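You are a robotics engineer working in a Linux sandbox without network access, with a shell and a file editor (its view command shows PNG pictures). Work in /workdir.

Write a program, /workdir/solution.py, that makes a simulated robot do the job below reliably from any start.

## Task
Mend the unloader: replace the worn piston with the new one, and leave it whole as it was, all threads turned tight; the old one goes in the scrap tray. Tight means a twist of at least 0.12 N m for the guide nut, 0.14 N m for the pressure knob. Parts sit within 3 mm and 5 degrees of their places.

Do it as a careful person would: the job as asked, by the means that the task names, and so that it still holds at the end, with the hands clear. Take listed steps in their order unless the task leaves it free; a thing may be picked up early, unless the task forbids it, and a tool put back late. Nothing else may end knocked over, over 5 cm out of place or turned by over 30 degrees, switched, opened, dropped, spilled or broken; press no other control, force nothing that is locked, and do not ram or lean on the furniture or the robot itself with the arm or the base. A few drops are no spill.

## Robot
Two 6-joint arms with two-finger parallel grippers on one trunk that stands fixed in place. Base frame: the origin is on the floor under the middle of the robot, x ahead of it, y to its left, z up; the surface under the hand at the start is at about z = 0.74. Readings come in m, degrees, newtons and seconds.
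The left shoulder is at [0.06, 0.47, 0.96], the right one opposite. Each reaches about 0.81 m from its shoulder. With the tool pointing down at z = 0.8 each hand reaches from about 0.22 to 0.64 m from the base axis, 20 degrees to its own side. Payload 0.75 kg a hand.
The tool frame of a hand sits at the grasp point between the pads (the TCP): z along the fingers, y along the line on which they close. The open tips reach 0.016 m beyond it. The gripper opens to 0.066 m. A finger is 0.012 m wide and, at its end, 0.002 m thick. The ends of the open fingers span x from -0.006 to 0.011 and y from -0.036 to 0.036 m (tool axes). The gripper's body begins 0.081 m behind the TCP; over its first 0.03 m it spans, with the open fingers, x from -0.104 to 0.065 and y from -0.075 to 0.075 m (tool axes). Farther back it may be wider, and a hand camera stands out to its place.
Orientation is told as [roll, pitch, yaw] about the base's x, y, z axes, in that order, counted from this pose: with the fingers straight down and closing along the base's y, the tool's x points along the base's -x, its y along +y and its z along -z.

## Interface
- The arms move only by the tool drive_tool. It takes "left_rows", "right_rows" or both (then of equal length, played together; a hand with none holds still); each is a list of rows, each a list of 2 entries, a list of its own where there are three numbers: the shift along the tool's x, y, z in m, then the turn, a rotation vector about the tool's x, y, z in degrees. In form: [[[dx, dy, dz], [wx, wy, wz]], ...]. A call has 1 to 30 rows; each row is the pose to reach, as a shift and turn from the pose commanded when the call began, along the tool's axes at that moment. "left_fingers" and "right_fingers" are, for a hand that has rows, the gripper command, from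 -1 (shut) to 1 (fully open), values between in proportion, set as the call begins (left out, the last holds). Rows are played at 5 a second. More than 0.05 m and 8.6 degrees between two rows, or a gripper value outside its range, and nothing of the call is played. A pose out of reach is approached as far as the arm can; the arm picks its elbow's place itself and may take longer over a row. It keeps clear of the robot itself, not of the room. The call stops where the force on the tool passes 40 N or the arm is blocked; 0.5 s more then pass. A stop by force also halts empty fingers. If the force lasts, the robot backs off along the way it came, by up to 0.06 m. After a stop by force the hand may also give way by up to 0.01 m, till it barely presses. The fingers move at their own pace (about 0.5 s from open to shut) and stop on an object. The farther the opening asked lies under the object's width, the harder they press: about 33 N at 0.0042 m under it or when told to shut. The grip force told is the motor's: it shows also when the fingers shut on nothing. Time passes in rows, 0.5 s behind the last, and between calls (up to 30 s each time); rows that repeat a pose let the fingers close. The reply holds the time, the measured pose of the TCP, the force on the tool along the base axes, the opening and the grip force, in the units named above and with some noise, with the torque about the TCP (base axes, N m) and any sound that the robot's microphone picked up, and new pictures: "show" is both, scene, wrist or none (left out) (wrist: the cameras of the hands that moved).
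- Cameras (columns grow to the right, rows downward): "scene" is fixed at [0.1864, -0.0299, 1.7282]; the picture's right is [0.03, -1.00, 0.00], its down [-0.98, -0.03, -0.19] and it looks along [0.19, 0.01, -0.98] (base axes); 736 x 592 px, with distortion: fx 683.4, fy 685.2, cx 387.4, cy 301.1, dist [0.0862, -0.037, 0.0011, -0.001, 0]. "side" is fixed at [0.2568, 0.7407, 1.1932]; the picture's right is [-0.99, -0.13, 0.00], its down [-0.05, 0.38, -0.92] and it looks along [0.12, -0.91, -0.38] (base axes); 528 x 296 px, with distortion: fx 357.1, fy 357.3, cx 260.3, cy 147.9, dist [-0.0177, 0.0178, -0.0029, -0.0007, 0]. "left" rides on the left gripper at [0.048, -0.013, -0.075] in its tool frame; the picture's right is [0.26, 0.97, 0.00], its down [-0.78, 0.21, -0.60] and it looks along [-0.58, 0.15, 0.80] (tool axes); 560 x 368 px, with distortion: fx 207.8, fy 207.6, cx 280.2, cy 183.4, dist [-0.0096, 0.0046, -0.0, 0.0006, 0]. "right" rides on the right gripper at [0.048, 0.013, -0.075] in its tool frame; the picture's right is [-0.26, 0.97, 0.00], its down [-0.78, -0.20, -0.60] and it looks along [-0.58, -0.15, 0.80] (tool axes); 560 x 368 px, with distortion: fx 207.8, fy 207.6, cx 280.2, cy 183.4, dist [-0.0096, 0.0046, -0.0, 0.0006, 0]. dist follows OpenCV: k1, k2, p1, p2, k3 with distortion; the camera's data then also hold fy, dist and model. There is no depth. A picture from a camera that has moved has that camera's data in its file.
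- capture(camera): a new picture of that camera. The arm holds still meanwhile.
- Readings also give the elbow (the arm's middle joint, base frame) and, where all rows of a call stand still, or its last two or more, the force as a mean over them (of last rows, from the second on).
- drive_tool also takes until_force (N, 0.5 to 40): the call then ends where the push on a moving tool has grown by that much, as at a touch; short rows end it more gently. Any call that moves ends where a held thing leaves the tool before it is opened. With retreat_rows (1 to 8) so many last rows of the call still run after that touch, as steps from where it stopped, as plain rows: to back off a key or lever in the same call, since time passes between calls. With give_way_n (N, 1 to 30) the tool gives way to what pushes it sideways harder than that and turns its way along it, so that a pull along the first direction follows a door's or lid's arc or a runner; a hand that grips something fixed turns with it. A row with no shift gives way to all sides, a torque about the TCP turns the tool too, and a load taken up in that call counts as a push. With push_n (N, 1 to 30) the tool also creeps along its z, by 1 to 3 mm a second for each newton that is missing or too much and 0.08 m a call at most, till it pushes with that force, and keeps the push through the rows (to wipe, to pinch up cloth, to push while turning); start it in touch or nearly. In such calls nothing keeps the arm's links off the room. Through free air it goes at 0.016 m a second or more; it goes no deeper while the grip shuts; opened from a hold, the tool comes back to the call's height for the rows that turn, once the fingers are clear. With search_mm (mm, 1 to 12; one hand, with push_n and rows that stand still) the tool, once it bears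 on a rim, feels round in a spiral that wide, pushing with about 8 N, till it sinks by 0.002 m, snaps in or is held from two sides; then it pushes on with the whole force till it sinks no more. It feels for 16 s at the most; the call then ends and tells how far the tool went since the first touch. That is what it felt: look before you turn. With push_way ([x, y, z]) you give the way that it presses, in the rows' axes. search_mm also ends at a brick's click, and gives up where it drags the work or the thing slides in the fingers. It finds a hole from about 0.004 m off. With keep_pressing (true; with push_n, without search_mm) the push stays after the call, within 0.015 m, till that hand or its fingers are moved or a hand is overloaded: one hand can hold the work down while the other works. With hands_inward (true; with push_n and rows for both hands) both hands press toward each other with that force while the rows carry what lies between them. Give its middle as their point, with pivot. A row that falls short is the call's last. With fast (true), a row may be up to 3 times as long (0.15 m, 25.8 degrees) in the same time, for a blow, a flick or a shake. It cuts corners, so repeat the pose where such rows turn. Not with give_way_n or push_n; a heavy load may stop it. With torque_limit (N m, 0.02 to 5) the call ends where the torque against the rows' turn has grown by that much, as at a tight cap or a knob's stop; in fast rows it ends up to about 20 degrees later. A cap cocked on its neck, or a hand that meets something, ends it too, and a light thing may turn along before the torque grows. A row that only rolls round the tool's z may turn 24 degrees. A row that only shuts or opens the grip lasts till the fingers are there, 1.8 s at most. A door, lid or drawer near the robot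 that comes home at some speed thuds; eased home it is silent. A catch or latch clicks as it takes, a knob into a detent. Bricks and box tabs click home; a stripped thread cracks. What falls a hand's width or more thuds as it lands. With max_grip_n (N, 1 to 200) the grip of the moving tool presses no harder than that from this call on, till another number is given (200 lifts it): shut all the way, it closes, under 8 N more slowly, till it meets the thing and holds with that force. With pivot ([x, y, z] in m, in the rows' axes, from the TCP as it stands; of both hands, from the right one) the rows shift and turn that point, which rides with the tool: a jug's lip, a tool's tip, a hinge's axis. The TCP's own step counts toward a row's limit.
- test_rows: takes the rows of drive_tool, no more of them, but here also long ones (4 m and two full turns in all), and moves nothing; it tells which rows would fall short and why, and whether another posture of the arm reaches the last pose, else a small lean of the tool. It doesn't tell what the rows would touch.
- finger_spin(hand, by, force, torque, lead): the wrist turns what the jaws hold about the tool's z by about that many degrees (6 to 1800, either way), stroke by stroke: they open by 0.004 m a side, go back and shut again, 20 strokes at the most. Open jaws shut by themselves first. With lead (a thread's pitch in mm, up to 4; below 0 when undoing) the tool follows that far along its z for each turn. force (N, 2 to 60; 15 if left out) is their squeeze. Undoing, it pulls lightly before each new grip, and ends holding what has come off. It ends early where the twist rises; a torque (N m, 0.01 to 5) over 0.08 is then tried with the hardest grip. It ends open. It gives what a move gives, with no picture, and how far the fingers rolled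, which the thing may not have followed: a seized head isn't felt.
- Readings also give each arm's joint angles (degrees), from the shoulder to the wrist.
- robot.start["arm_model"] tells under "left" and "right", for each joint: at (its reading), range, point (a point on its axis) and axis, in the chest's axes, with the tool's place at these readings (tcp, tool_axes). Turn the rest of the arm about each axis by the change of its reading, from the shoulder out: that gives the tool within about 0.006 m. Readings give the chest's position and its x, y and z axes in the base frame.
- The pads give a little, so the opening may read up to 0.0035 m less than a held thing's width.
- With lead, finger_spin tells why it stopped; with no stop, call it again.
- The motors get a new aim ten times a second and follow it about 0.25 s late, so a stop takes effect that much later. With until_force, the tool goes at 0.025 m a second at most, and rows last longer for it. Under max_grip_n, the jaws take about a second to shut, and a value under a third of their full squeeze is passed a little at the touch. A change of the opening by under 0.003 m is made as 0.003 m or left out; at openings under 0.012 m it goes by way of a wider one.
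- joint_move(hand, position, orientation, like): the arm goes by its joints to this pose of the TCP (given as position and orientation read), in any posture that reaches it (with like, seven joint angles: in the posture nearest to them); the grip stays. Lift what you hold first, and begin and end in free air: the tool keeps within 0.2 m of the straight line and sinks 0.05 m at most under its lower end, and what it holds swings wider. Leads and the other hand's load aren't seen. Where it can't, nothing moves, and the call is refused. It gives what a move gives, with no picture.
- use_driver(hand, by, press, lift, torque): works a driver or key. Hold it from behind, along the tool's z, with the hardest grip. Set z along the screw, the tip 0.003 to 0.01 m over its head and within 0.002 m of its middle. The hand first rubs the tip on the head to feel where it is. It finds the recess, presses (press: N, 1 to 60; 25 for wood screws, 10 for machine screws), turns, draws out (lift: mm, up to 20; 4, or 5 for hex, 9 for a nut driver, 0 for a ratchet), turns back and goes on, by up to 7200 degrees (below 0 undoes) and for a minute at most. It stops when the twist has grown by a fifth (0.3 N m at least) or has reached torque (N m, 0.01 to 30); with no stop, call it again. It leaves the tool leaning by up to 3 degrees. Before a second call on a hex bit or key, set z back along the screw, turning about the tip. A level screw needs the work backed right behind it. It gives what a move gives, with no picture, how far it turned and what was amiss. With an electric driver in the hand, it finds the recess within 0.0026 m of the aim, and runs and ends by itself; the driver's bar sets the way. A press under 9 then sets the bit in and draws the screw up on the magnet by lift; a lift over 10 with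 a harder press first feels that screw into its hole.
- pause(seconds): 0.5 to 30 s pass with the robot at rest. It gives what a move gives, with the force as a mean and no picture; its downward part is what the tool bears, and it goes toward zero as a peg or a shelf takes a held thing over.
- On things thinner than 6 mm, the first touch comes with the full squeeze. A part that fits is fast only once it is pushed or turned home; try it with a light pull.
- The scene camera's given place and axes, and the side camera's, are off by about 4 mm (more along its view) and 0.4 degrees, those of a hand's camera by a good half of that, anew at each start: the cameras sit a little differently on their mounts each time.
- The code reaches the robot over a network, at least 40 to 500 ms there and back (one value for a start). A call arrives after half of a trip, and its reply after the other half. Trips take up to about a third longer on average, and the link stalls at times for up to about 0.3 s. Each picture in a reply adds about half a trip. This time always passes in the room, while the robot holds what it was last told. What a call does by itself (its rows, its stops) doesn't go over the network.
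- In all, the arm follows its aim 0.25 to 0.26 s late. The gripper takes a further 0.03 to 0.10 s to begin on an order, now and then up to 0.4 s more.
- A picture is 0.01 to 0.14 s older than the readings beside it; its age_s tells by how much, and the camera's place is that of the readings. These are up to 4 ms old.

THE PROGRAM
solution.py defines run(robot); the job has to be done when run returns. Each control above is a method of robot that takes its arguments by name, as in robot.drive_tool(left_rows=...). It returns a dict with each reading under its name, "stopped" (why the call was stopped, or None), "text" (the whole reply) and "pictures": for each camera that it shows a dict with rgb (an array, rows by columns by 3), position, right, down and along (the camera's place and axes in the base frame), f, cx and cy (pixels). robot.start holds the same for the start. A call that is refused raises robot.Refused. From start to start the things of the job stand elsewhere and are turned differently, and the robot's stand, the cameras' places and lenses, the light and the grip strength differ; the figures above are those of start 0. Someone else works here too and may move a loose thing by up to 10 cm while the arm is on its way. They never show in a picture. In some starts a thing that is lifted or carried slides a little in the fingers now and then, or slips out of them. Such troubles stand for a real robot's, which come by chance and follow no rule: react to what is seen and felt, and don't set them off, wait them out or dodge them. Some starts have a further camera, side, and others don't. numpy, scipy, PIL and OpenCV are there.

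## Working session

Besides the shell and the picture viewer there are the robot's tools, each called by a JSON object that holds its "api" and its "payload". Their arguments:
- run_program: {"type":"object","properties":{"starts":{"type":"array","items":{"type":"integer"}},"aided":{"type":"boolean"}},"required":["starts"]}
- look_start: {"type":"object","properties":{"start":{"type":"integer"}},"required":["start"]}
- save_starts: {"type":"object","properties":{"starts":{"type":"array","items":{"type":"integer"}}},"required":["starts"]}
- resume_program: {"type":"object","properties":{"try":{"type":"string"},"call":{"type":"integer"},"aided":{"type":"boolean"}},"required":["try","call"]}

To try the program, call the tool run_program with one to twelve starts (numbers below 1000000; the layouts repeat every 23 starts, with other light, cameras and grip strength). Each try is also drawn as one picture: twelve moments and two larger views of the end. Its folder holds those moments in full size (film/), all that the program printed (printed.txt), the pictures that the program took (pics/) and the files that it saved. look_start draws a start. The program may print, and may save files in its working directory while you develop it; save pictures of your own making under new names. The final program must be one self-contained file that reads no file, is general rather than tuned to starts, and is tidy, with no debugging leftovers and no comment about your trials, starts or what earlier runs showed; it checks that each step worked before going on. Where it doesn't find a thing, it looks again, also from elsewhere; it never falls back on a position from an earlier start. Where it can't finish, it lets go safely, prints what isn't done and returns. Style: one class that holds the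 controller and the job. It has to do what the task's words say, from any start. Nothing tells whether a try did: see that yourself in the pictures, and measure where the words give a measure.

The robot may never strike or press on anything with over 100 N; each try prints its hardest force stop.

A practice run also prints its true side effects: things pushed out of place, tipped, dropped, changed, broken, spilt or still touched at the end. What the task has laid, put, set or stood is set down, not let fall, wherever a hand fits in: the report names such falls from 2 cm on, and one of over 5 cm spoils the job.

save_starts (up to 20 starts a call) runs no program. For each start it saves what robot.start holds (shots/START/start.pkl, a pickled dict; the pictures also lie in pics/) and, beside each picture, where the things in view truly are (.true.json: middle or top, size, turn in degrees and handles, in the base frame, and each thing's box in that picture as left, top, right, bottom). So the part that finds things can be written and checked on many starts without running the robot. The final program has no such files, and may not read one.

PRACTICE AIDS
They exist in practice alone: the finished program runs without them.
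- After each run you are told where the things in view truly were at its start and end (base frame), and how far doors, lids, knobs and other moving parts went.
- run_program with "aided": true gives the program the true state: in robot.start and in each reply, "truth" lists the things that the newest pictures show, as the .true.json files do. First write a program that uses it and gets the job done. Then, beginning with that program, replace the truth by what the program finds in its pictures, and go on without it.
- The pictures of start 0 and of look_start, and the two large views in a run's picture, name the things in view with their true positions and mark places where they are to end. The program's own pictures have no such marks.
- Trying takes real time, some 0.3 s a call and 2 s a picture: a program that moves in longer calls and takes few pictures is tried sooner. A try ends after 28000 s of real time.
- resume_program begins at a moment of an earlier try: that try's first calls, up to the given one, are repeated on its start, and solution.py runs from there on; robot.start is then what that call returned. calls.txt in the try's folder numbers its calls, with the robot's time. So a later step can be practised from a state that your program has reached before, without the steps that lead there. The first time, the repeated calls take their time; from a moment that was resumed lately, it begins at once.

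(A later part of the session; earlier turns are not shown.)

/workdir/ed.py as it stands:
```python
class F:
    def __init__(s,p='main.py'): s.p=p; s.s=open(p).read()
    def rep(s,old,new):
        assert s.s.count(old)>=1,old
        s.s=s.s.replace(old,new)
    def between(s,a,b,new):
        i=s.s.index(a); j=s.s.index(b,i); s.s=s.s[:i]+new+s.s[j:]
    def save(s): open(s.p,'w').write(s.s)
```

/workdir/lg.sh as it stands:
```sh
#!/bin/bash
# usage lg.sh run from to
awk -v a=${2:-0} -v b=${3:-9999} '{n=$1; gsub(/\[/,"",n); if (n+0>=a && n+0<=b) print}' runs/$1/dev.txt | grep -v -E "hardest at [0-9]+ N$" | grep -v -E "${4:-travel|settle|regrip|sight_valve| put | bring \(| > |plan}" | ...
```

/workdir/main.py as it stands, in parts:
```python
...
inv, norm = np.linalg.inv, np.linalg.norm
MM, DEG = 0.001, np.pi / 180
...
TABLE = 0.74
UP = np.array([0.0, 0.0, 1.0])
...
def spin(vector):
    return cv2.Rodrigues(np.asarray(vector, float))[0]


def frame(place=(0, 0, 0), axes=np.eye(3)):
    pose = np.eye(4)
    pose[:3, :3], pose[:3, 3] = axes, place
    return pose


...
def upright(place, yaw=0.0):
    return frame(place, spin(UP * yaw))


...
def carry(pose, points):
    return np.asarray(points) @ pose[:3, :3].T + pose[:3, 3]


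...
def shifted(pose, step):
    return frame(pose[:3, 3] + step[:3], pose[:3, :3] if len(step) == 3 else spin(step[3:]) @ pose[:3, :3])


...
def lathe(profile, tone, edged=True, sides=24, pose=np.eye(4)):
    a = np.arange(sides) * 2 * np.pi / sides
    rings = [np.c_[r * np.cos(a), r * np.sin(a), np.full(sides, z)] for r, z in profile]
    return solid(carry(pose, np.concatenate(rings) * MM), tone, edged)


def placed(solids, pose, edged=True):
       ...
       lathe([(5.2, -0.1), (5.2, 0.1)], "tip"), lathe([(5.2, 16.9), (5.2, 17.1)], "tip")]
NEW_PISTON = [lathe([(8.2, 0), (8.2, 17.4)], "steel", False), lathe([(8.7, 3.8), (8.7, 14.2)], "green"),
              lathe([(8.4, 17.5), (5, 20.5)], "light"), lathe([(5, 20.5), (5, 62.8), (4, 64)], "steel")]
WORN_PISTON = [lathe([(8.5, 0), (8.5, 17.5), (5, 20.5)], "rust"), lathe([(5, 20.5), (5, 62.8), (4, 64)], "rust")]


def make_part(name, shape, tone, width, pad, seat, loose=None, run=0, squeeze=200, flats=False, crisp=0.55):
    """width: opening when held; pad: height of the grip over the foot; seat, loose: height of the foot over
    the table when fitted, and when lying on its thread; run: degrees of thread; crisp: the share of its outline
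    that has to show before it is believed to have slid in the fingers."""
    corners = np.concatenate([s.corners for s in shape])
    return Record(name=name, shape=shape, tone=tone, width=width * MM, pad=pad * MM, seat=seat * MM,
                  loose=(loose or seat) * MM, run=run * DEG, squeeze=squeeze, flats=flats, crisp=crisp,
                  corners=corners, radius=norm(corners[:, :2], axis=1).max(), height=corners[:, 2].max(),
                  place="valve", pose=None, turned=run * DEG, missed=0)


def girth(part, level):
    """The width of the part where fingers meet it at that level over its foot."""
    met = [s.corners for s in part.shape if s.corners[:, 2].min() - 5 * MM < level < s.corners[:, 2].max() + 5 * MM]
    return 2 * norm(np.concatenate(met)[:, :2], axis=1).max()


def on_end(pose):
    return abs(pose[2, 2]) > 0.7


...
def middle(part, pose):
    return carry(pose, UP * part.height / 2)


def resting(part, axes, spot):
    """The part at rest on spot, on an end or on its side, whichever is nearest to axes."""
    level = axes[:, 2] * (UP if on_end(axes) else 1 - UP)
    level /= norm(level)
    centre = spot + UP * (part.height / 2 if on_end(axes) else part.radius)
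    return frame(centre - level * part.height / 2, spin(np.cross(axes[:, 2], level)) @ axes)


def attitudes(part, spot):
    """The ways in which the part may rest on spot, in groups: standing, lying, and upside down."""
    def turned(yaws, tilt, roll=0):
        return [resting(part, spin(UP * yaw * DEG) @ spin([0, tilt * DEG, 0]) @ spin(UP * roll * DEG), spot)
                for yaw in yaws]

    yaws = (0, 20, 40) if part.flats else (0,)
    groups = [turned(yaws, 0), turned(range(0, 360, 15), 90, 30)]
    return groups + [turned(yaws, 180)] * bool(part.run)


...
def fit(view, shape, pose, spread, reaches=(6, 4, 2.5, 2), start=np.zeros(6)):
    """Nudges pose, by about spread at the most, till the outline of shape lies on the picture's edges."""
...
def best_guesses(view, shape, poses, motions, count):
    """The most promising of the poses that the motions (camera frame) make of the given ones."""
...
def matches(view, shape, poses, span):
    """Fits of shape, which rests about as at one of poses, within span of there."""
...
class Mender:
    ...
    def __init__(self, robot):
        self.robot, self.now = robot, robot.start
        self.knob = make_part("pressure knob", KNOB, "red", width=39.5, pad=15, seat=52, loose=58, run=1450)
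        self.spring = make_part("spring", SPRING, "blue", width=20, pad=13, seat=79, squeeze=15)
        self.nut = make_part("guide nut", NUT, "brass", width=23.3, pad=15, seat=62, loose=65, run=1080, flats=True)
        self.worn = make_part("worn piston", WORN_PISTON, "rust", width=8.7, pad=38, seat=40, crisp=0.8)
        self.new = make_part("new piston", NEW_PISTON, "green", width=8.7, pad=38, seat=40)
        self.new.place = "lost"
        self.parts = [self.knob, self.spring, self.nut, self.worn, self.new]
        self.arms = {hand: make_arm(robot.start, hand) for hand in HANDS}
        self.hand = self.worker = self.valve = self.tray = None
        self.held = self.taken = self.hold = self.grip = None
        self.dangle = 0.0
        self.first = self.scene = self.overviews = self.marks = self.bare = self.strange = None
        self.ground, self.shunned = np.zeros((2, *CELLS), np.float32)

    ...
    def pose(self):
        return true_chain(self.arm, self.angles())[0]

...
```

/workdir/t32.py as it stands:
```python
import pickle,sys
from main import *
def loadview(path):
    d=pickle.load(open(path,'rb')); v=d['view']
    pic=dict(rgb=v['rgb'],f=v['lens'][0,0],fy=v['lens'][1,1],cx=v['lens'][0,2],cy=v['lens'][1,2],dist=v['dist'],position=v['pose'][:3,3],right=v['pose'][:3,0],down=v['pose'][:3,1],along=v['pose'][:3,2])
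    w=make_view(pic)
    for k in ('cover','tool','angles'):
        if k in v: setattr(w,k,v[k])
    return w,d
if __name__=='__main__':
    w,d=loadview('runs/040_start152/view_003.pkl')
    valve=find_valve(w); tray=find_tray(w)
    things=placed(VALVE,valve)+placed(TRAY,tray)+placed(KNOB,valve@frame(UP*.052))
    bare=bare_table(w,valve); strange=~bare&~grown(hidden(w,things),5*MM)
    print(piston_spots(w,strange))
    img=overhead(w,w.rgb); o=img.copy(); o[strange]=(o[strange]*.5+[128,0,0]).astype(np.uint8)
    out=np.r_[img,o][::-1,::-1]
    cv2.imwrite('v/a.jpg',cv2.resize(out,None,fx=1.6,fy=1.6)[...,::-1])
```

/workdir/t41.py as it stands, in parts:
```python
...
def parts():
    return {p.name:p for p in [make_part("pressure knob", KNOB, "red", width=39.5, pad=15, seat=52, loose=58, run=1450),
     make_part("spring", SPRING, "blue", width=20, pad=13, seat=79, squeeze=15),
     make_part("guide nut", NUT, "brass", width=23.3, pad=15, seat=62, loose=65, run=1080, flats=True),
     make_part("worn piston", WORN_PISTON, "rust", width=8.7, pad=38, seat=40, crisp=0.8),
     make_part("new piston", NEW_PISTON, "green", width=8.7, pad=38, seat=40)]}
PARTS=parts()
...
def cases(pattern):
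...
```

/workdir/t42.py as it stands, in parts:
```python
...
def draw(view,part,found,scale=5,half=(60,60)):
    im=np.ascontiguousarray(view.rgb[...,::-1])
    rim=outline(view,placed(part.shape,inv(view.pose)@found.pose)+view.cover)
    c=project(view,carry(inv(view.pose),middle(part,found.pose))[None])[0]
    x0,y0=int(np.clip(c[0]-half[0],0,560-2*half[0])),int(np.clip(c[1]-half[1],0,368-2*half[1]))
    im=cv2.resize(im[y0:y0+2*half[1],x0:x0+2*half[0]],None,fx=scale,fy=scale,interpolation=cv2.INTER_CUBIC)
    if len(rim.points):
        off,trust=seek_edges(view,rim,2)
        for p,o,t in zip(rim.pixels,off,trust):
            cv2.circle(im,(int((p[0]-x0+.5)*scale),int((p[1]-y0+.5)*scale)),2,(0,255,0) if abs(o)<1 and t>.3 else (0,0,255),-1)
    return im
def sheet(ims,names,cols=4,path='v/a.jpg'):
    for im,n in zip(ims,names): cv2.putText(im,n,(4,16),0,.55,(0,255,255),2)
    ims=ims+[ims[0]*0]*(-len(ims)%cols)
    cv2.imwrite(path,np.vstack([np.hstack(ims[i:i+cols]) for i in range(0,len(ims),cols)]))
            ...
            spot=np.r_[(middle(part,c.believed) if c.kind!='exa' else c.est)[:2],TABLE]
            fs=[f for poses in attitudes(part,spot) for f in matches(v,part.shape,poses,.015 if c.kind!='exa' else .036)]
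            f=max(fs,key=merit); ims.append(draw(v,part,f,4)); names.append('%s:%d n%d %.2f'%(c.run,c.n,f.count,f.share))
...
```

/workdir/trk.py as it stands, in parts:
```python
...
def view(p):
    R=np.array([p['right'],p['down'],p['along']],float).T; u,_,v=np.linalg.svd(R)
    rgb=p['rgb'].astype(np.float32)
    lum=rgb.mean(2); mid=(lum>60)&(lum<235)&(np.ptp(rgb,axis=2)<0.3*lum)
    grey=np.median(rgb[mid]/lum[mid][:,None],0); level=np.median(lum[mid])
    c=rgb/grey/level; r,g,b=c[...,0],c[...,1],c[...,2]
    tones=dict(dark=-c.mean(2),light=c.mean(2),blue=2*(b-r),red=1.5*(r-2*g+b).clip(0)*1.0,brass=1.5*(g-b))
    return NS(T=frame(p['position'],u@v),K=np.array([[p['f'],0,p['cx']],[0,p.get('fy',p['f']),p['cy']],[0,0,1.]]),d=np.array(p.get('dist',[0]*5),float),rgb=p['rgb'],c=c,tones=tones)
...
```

View /workdir/v/a.jpg

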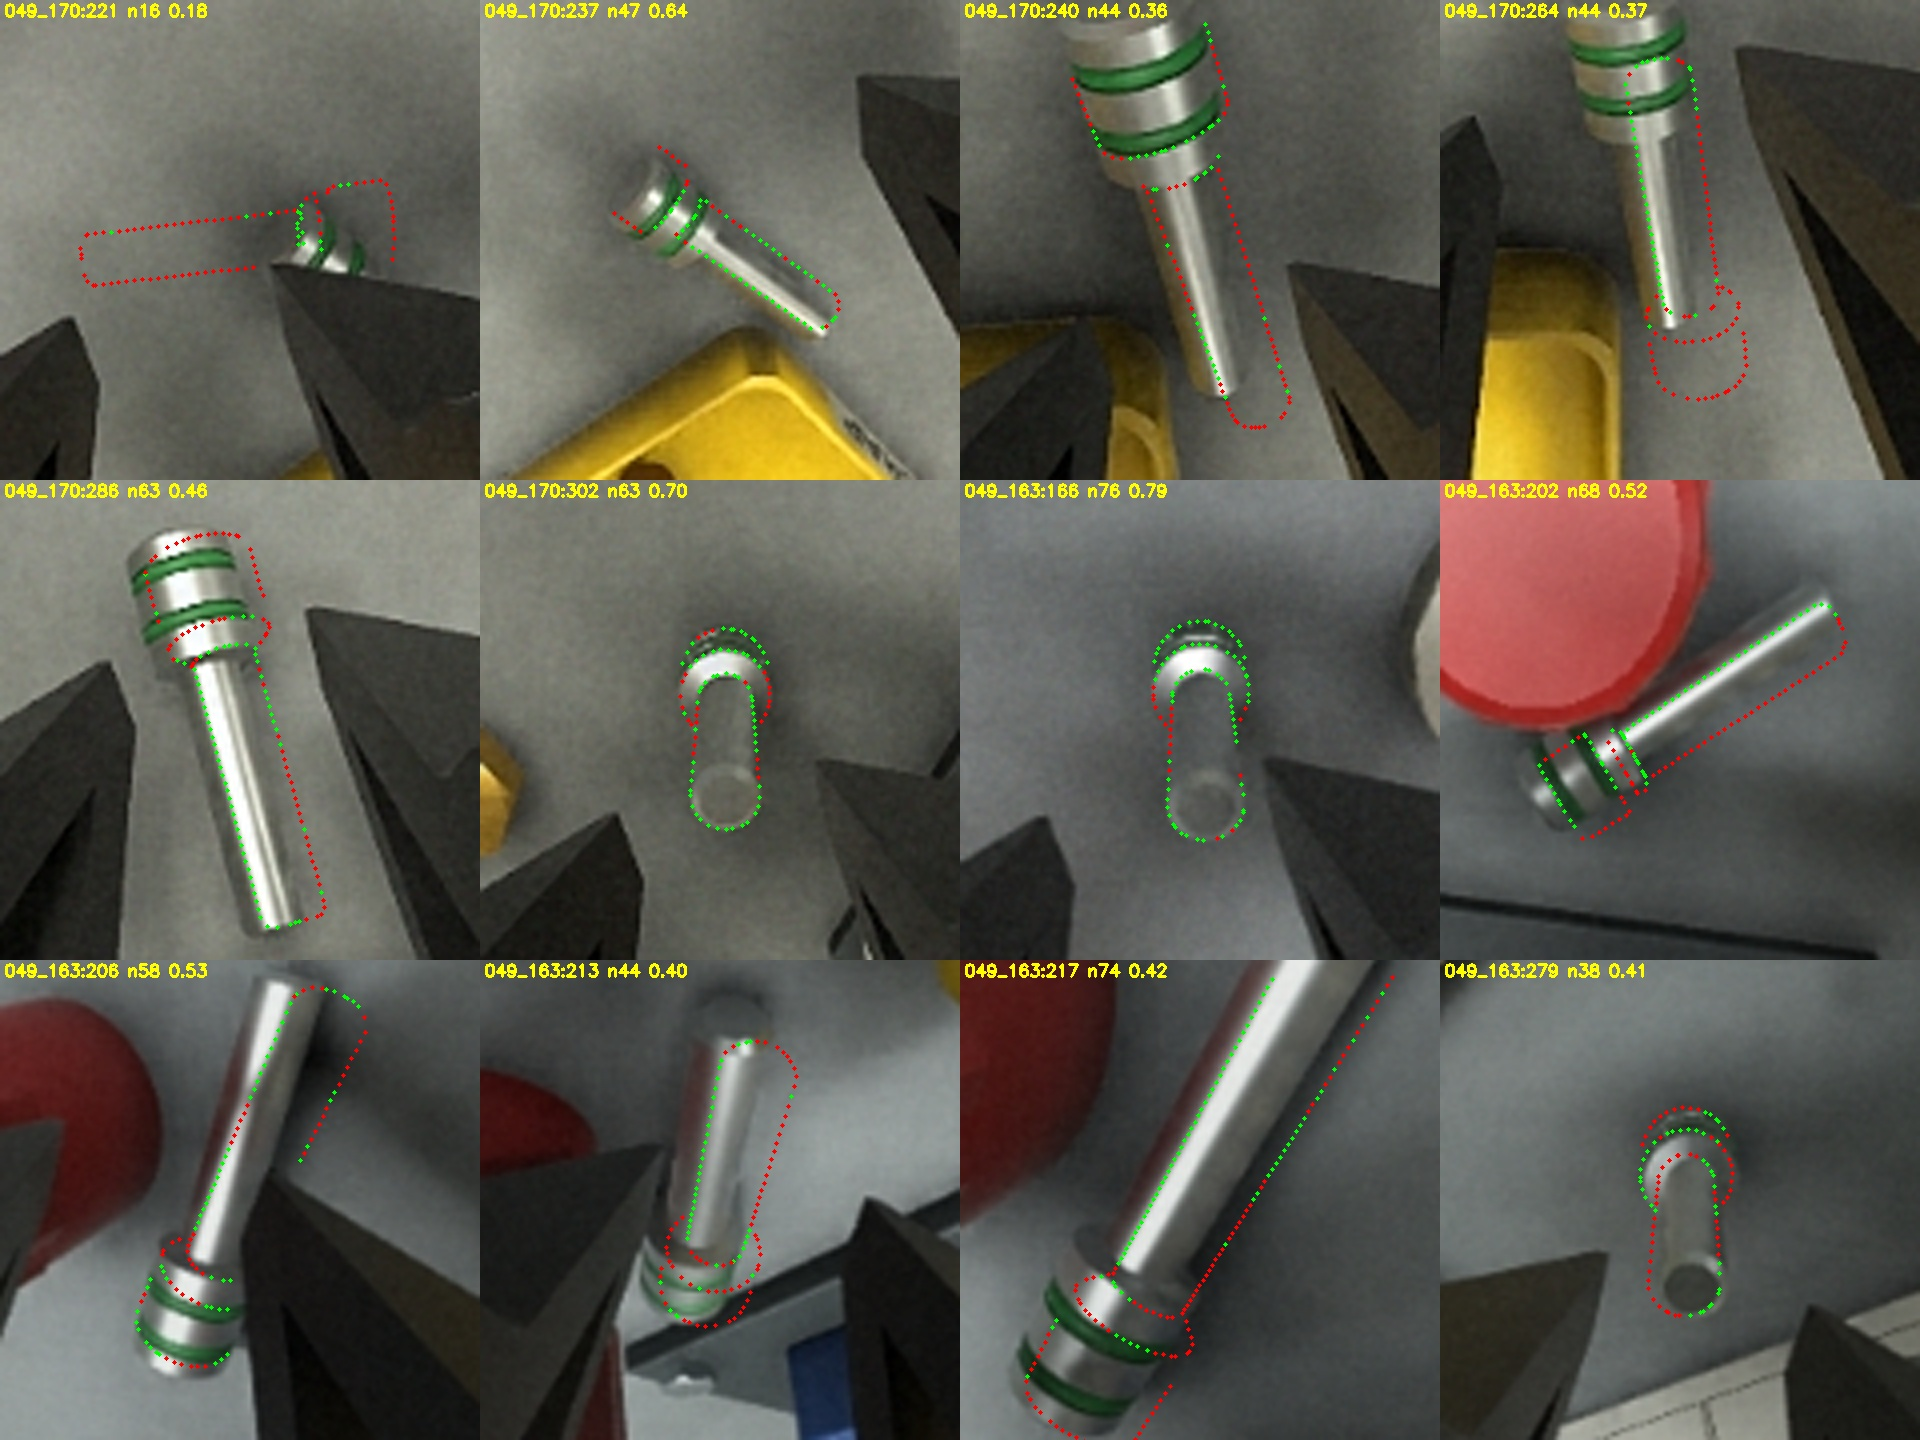

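```bash
cd /workdir && cat > t43.py <<'EOF'
from t42 import *
import os
def mk(a=3.8,b=6.4,c=11.6,d=14.2,r=8.8,g=1.8):
    head=[lathe([(8.2, 0), (8.2, 17.4)], "steel", False), lathe([(r, a), (r, b)], "green"),lathe([(r, c), (r, d)], "green")]
    return head+[lathe([(g, 20.5), (g, 63)], "light")]
if __name__=='__main__':
    cs=[c for run in ('049_start170','049_start163') for c in cases('runs/'+run) if c.part.name=='new piston' and (c.run,c.n) in [('049_170',n) for n in (225,228,237,240,264,286)]+[('049_163',n) for n in (202,206,208,213,217,221,242,247,252,257,260)]]
    ims,names=[],[]
    for c in cs:
        part,v=Record(**vars(c.part)),c.view; part.shape=mk()
        spot=np.r_[(middle(part,c.believed) if c.kind!='exa' else c.est)[:2],TABLE]
        fs=matches(v,part.shape,attitudes(part,spot)[1],.015 if c.kind!='exa' else .036)
        f=max(fs,key=merit); ims.append(draw(v,part,f,3)); names.append('%s:%d n%d %.2f'%(c.run,c.n,f.count,f.share))
    sheet(ims,names,6)
EOF
python t43.py
```

```text
(no output)
```

View /workdir/v/a.jpg

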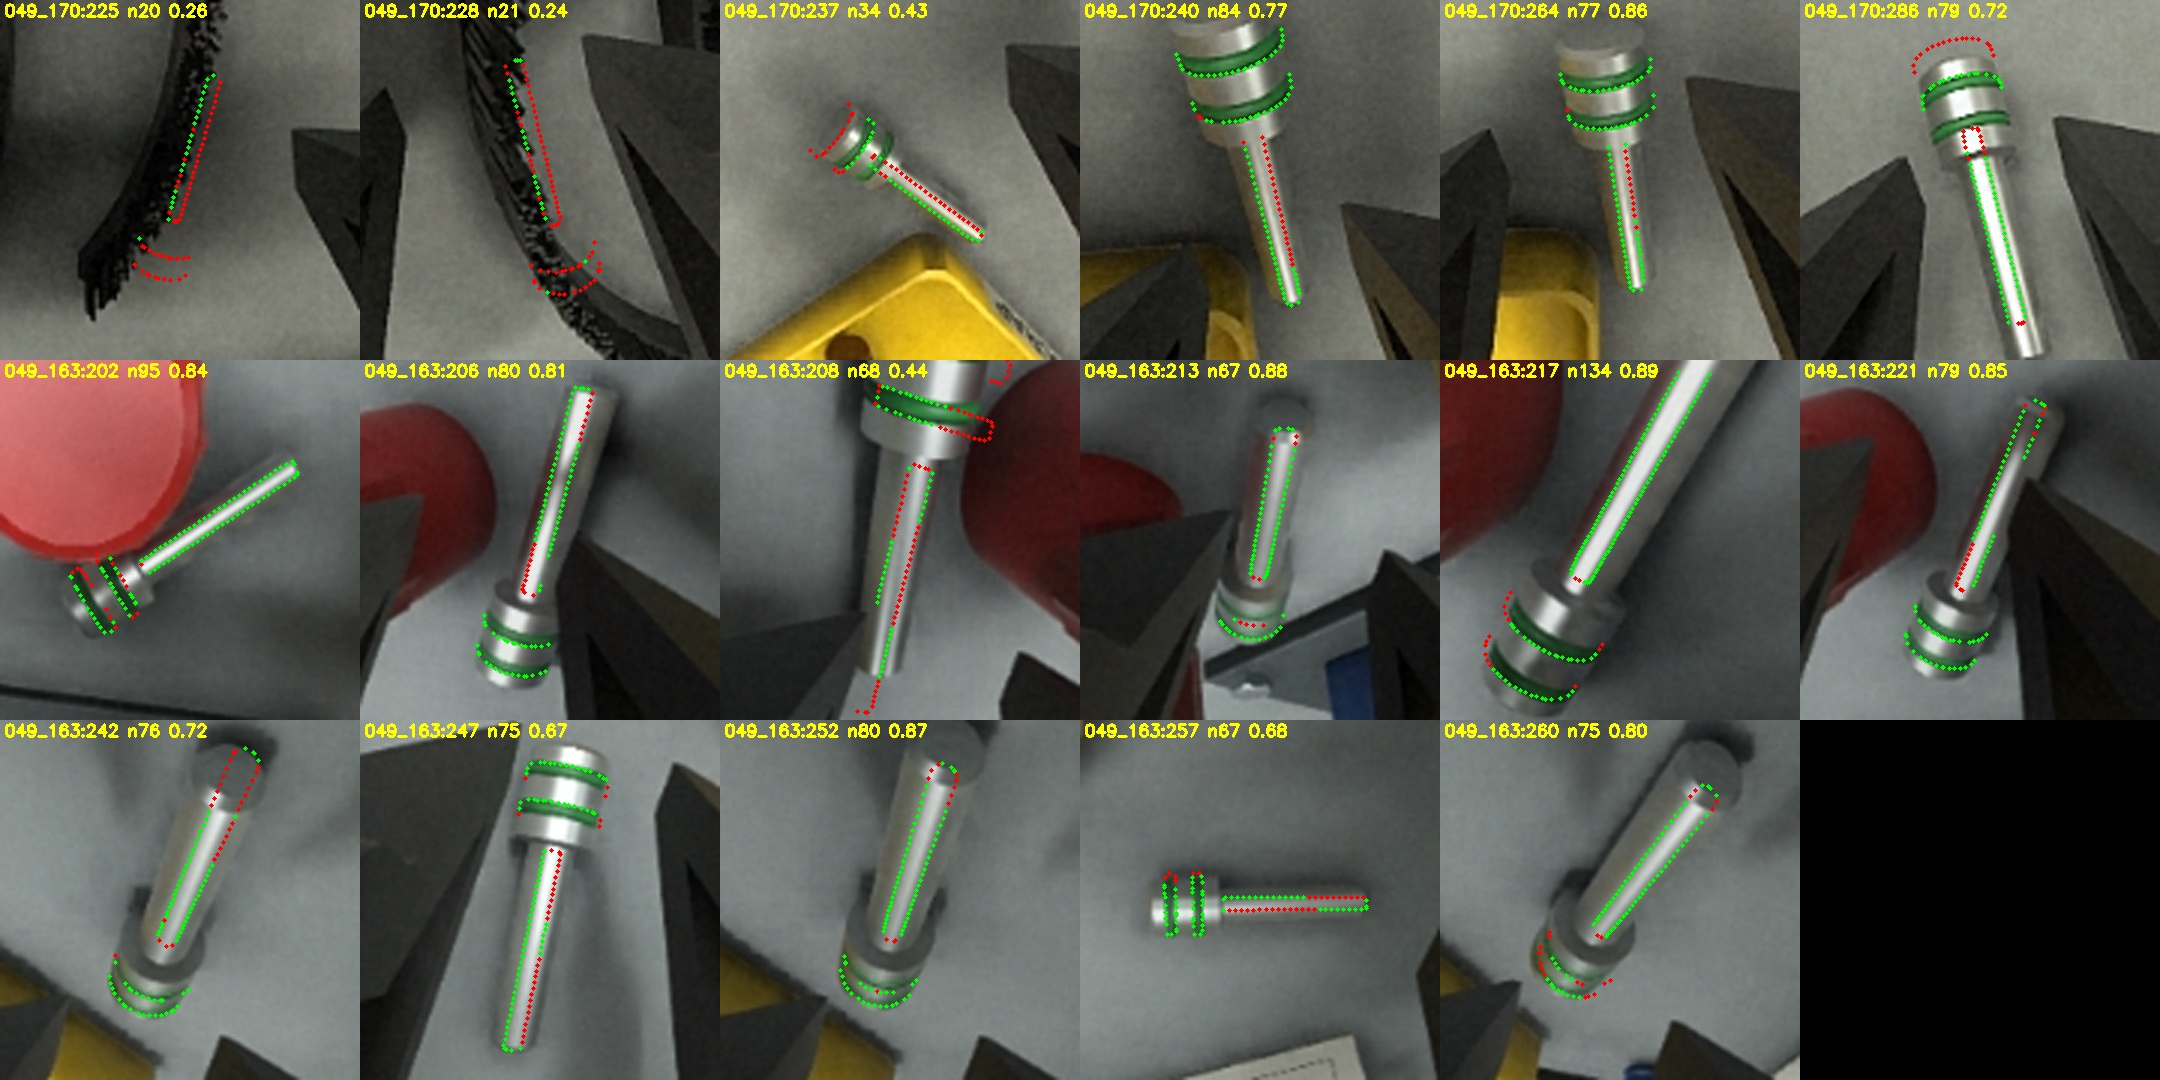

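```bash
cd /workdir && cat > t44.py <<'EOF'
from t43 import *
import main,time
def matches2(view, shape, poses, span,count):
    grid = np.linspace(-span, span, 25)
    slides = np.array([frame(view.pose[:3, :3].T @ [a, b, 0]) for a in grid for b in grid])
    slack = 1e-5 if on_end(poses[0]) else 0.09
    spread = [0.01, 0.01, slack * 0.03, slack, slack, 0.2 if len(poses) > 1 else 1e-5]
    fits = []
    for guess in best_guesses(view, shape, poses, slides, count):
        level = upright(guess[:3, 3])
        found = fit(view, placed(shape, inv(level) @ guess), level, spread)
        found.pose = found.pose @ inv(level) @ guess
        fits.append(found)
    return fits
cs=[c for run in ('049_start170','049_start163') for c in cases('runs/'+run) if c.part.name=='new piston' and (c.run,c.n) in [('049_170',n) for n in (225,228,237,240,264,286)]+[('049_163',n) for n in (202,206,208,213,217,221,242,247,252,257,260)]]
for kw,count in [(dict(),3),(dict(),6),(dict(),10),(dict(g=1.4),6),(dict(g=2.2),6),(dict(r=8.5),6),(dict(a=3.6,b=6.6,c=11.4,d=14.4),6),(dict(a=4,b=6.2,c=11.8,d=14),6)]:
    out=[];t=time.time()
    for c in cs:
        part,v=Record(**vars(c.part)),c.view; part.shape=mk(**kw)
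        spot=np.r_[(middle(part,c.believed) if c.kind!='exa' else c.est)[:2],TABLE]
        f=max(matches2(v,part.shape,attitudes(part,spot)[1],.015 if c.kind!='exa' else .036,count),key=merit)
        out.append(f.share)
    print(kw,count,np.round(np.array(out)*100).astype(int),'%.2f'%np.mean(out[2:]),'%.1fs'%((time.time()-t)/len(cs)))
EOF
python t44.py
```

```text
{} 3 [26 24 43 77 86 72 84 81 44 88 89 85 72 67 87 68 80] 0.75 0.4s
{} 6 [28 33 43 77 86 72 84 82 45 88 89 85 72 67 87 70 80] 0.75 0.5s
{} 10 [28 33 43 77 86 73 84 82 57 88 89 85 72 67 87 70 80] 0.76 0.6s
{'g': 1.4} 6 [34 26 43 89 96 65 74 70 62 65 75 76 78 46 78 70 79] 0.71 0.5s
{'g': 2.2} 6 [24 33 49 89 79 74 90 89 61 86 94 86 60 75 58 89 57] 0.76 0.5s
{'r': 8.5} 6 [29 30 42 78 86 73 86 84 44 85 87 81 75 71 82 71 76] 0.75 0.5s
{'a': 3.6, 'b': 6.6, 'c': 11.4, 'd': 14.4} 6 [28 30 42 78 87 70 74 81 42 89 88 83 71 69 84 63 75] 0.73 0.5s
{'a': 4, 'b': 6.2, 'c': 11.8, 'd': 14} 6 [29 28 44 77 85 69 90 84 48 87 88 82 71 68 91 71 77] 0.76 0.5s
```

```bash
cd /workdir && cp main.py main_v6.py && python - <<'EOF'
from ed import F
f=F()
f.rep('''NEW_PISTON = [lathe([(8.2, 0), (8.2, 17.4)], "steel", False), lathe([(8.7, 3.8), (8.7, 14.2)], "green"),
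              lathe([(8.4, 17.5), (5, 20.5)], "light"), lathe([(5, 20.5), (5, 62.8), (4, 64)], "steel")]
''','''NEW_PISTON = [lathe([(8.2, 0), (8.2, 17.4)], "steel", False), lathe([(8.7, 3.8), (8.7, 14.2)], "green"),
              lathe([(8.4, 17.5), (5, 20.5)], "light"), lathe([(5, 20.5), (5, 62.8), (4, 64)], "steel")]
# On its side, the new piston shows by its two seals and by the glint along its stem.
GLINTING_PISTON = [NEW_PISTON[0], lathe([(8.8, 4), (8.8, 6.2)], "green"), lathe([(8.8, 11.8), (8.8, 14)], "green"),
                   lathe([(1.9, 20.5), (1.9, 63)], "light")]
''')
f.between('def make_part(','def girth(','''def make_part(name, shape, tone, width, pad, seat, loose=None, run=0, squeeze=200, flats=False, crisp=0.55,
              droop=0.0, lying=None):
    """width: opening when held; pad: height of the grip over the foot; seat, loose: height of the foot over
    the table when fitted, and when lying on its thread; run: degrees of thread; crisp: the share of its outline
    that has to show before it is believed to have slid in the fingers; droop, lying: its slope and its looks
    when it lies on its side."""
    corners = np.concatenate([s.corners for s in shape])
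    return Record(name=name, shape=shape, tone=tone, width=width * MM, pad=pad * MM, seat=seat * MM,
                  loose=(loose or seat) * MM, run=run * DEG, squeeze=squeeze, flats=flats, crisp=crisp,
                  droop=droop * DEG, lying=lying or shape, corners=corners, height=corners[:, 2].max(),
                  radius=norm(corners[:, :2], axis=1).max(), place="valve", pose=None, turned=run * DEG, missed=0)


def looks(part, pose):
    return part.shape if on_end(pose) else part.lying


''')
f.between('def resting(','def attitudes(','''def resting(part, axes, spot):
    """The part at rest on spot, on an end or on its side, whichever is nearest to axes."""
    axis = axes[:, 2] * (UP if on_end(axes) else 1 - UP)
    axis = axis / norm(axis) - UP * (0 if on_end(axes) else part.droop)
    pose = frame(spot - axis * part.height / 2, spin(np.cross(axes[:, 2], axis)) @ axes)
    return shifted(pose, UP * (spot[2] - carry(pose, part.corners)[:, 2].min()))


''')
f.rep('''        self.worn = make_part("worn piston", WORN_PISTON, "rust", width=8.7, pad=38, seat=40, crisp=0.8)
        self.new = make_part("new piston", NEW_PISTON, "green", width=8.7, pad=38, seat=40)
''','''        piston = dict(width=8.7, pad=38, seat=40, droop=4.5)
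        self.worn = make_part("worn piston", WORN_PISTON, "rust", crisp=0.8, **piston)
        self.new = make_part("new piston", NEW_PISTON, "green", lying=GLINTING_PISTON, **piston)
''')
f.save()
f=F('t41.py')
f.rep('seat=40, crisp=0.8)','seat=40, crisp=0.8,droop=4.5)')
f.rep('"green", width=8.7, pad=38, seat=40)','"green", width=8.7, pad=38, seat=40,droop=4.5,lying=GLINTING_PISTON)')
f.rep('matches(v,part.shape,poses','matches(v,looks(part,poses[0]),poses')
f.save()
f=F('t42.py')
f.rep('matches(v,part.shape,poses','matches(v,looks(part,poses[0]),poses')
f.rep('placed(part.shape,inv','placed(looks(part,found.pose),inv')
f.save()
EOF
python t42.py 049_start170:237,240,264,286 049_start163:208,242,247,257,279,285,303 049_start173:143
```

```text
(no output)
```

View /workdir/v/a.jpg

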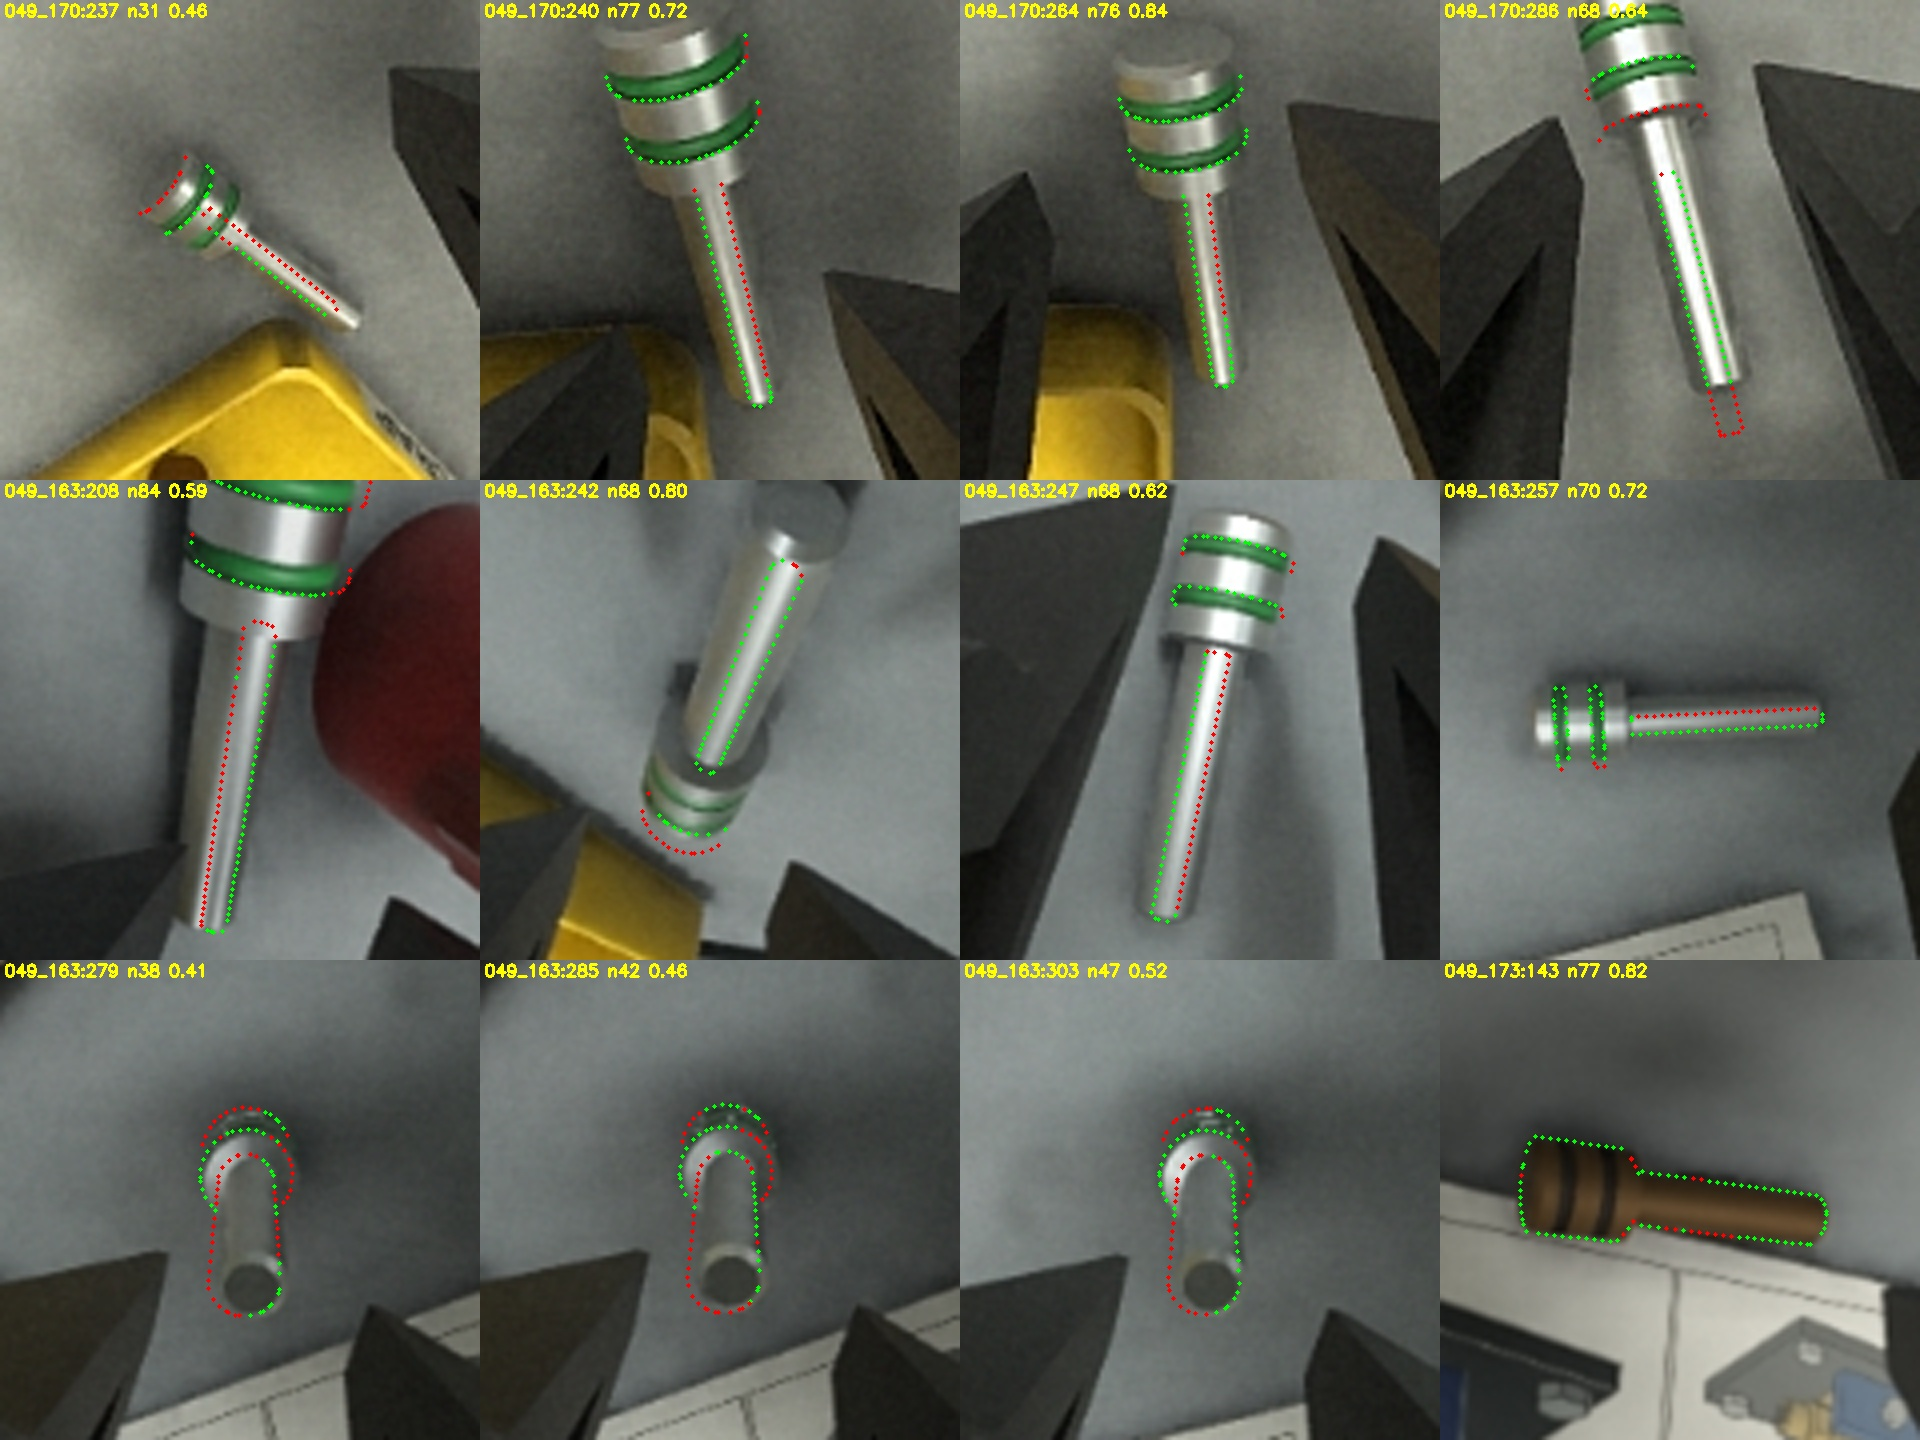

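```bash
cd /workdir && ./lg.sh 049_start173 138 170 "settle|regrip|sight_valve| put | bring \(| > |lift" 185 | head -30; grep "new pi" st40.txt | cut -c1-70 | sort -k12 | awk '{print $3,$(NF-3),$(NF-2),$(NF-1)}' | tr '\n' ';'
```

```text
[138 277s] travel (1) tcp [-49.3 -61.5 125.2] yaw 52 open 66.0/0N Fz 1
[140 280s] travel (1) tcp [ -0.4 -1. 150.2] yaw 52 open 66.0/0N Fz 2
[142 284s] travel (1) tcp [142. -76.8 98.2] yaw 39 open 66.0/0N Fz 0
[143 284s] examine (12) = True est [173.4 -69.7 6.3] yaw 96 tilt 94.3 true [167. -39.] yaw -162.0 tilt 95 z [-6. 21.]
[143 284s] search (12) est [173.4 -69.7 6.3] yaw 96 tilt 94.3 true [167. -39.] yaw -162.0 tilt 95 z [-6. 21.]
[143 284s] plan (0) = left lean 42>30 yaw -79 tray [433.9 222.1 752.5] tcp [142. -76.8 98.2] yaw 39 open 66.0/0N Fz 0
[144 291s] travel (1) tcp [-173. -448.2 308.3] yaw 0 open 66.0/0N Fz -0
[146 300s] travel (2) tcp [161.5 -12.1 64.8] yaw -79 open 19.0/0N Fz -1
[147 300s] locate (1) est [174.6 -75.3 2.8] yaw 96 tilt 95.0 true [167. -39.] yaw -162.0 tilt 95 z [-6. 21.]
[147 300s] plan (0) = left lean 42>30 yaw -79 tray [433.9 222.1 752.5] tcp [161.5 -12.1 64.8] yaw -79 open 19.0/0N Fz -1
[148 302s] travel (1) tcp [161.7 -18.3 63.7] yaw -79 open 19.0/0N Fz 0
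[149 304s] travel (1) tcp [168.9 -18.9 31.4] yaw -78 open 18.6/0N Fz 5
[156 314s] shut 0.0/25N z 20.0
[157 316s] !! pick LookupError('the fingers did not shut on the worn piston') tcp [164.7 -17.4 25.3] yaw -78 open 18.7/0N Fz 2
[157 316s] !! bring LookupError('the fingers did not shut on the worn piston') tcp [164.7 -17.4 25.3] yaw -78 open 18.7/0N Fz 2
[159 325s] travel (2) tcp [-172.8 391.5 308.7] yaw -0 open 19.0/0N Fz 0
[160 325s] survey tray [-47.6 192. ] true [-48. 191.] ya pres[103. 119.] yaw 135.0 tilt 0 z [ 0. 66.]; spri[-114. 6.] yaw -99.0 tilt 0 z [ 0. 32.]; guid[-113. 82.] yaw 36.0 tilt 0 z [ 0
[161 331s] travel (1) tcp [193.1 73.7 92.1] yaw -32 open 65.9/0N Fz -1
[163 335s] travel (1) tcp [188.9 74. 97.7] yaw 13 open 65.9/0N Fz -1
[164 335s] examine (4) = True est [269.8 -2.3 9.7] yaw -12 tilt 88.4 true [156. -40.] yaw -159.0 tilt 95 z [-6. 21.]
[164 335s] search (4) est [269.8 -2.3 9.7] yaw -12 tilt 88.4 true [156. -40.] yaw -159.0 tilt 95 z [-6. 21.]
[164 335s] plan (0) tcp [188.9 74. 97.7] yaw 13 open 65.9/0N Fz -1
[164 335s] make_room (0) = False tcp [188.9 74. 97.7] yaw 13 open 65.9/0N Fz -1
[164 335s] !! bring RuntimeError('there is no way to bring the worn piston to the tray') tcp [188.9 74. 97.7] yaw 13 open 65.9/0N Fz -1
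[167 344s] travel (2) tcp [-171.4 394.1 310.1] yaw -0 open 65.9/0N Fz -0
[167 344s] end real 502
exa t0.30 | n;loc t0.29 | n;loc t0.26 | n;exa t0.25 | n;loc t0.29 | n;loc t0.27 | n;loc 43 t0.30 |;exa t0.47 | n;exa t0.39 | n;exa t0.40 | n;exa t0.45 | n;exa t0.48 | n;exa t0.46 | n;exa t0.48 | n;exa t0.39 | n;loc 58 t0.27 |;exa t0.49 | n;loc t0.28 | n;loc 54 t0.32 |;loc 60 t0.42 |;loc t0.40 | n;loc 81 t0.42 |;loc t0.39 | n;
```

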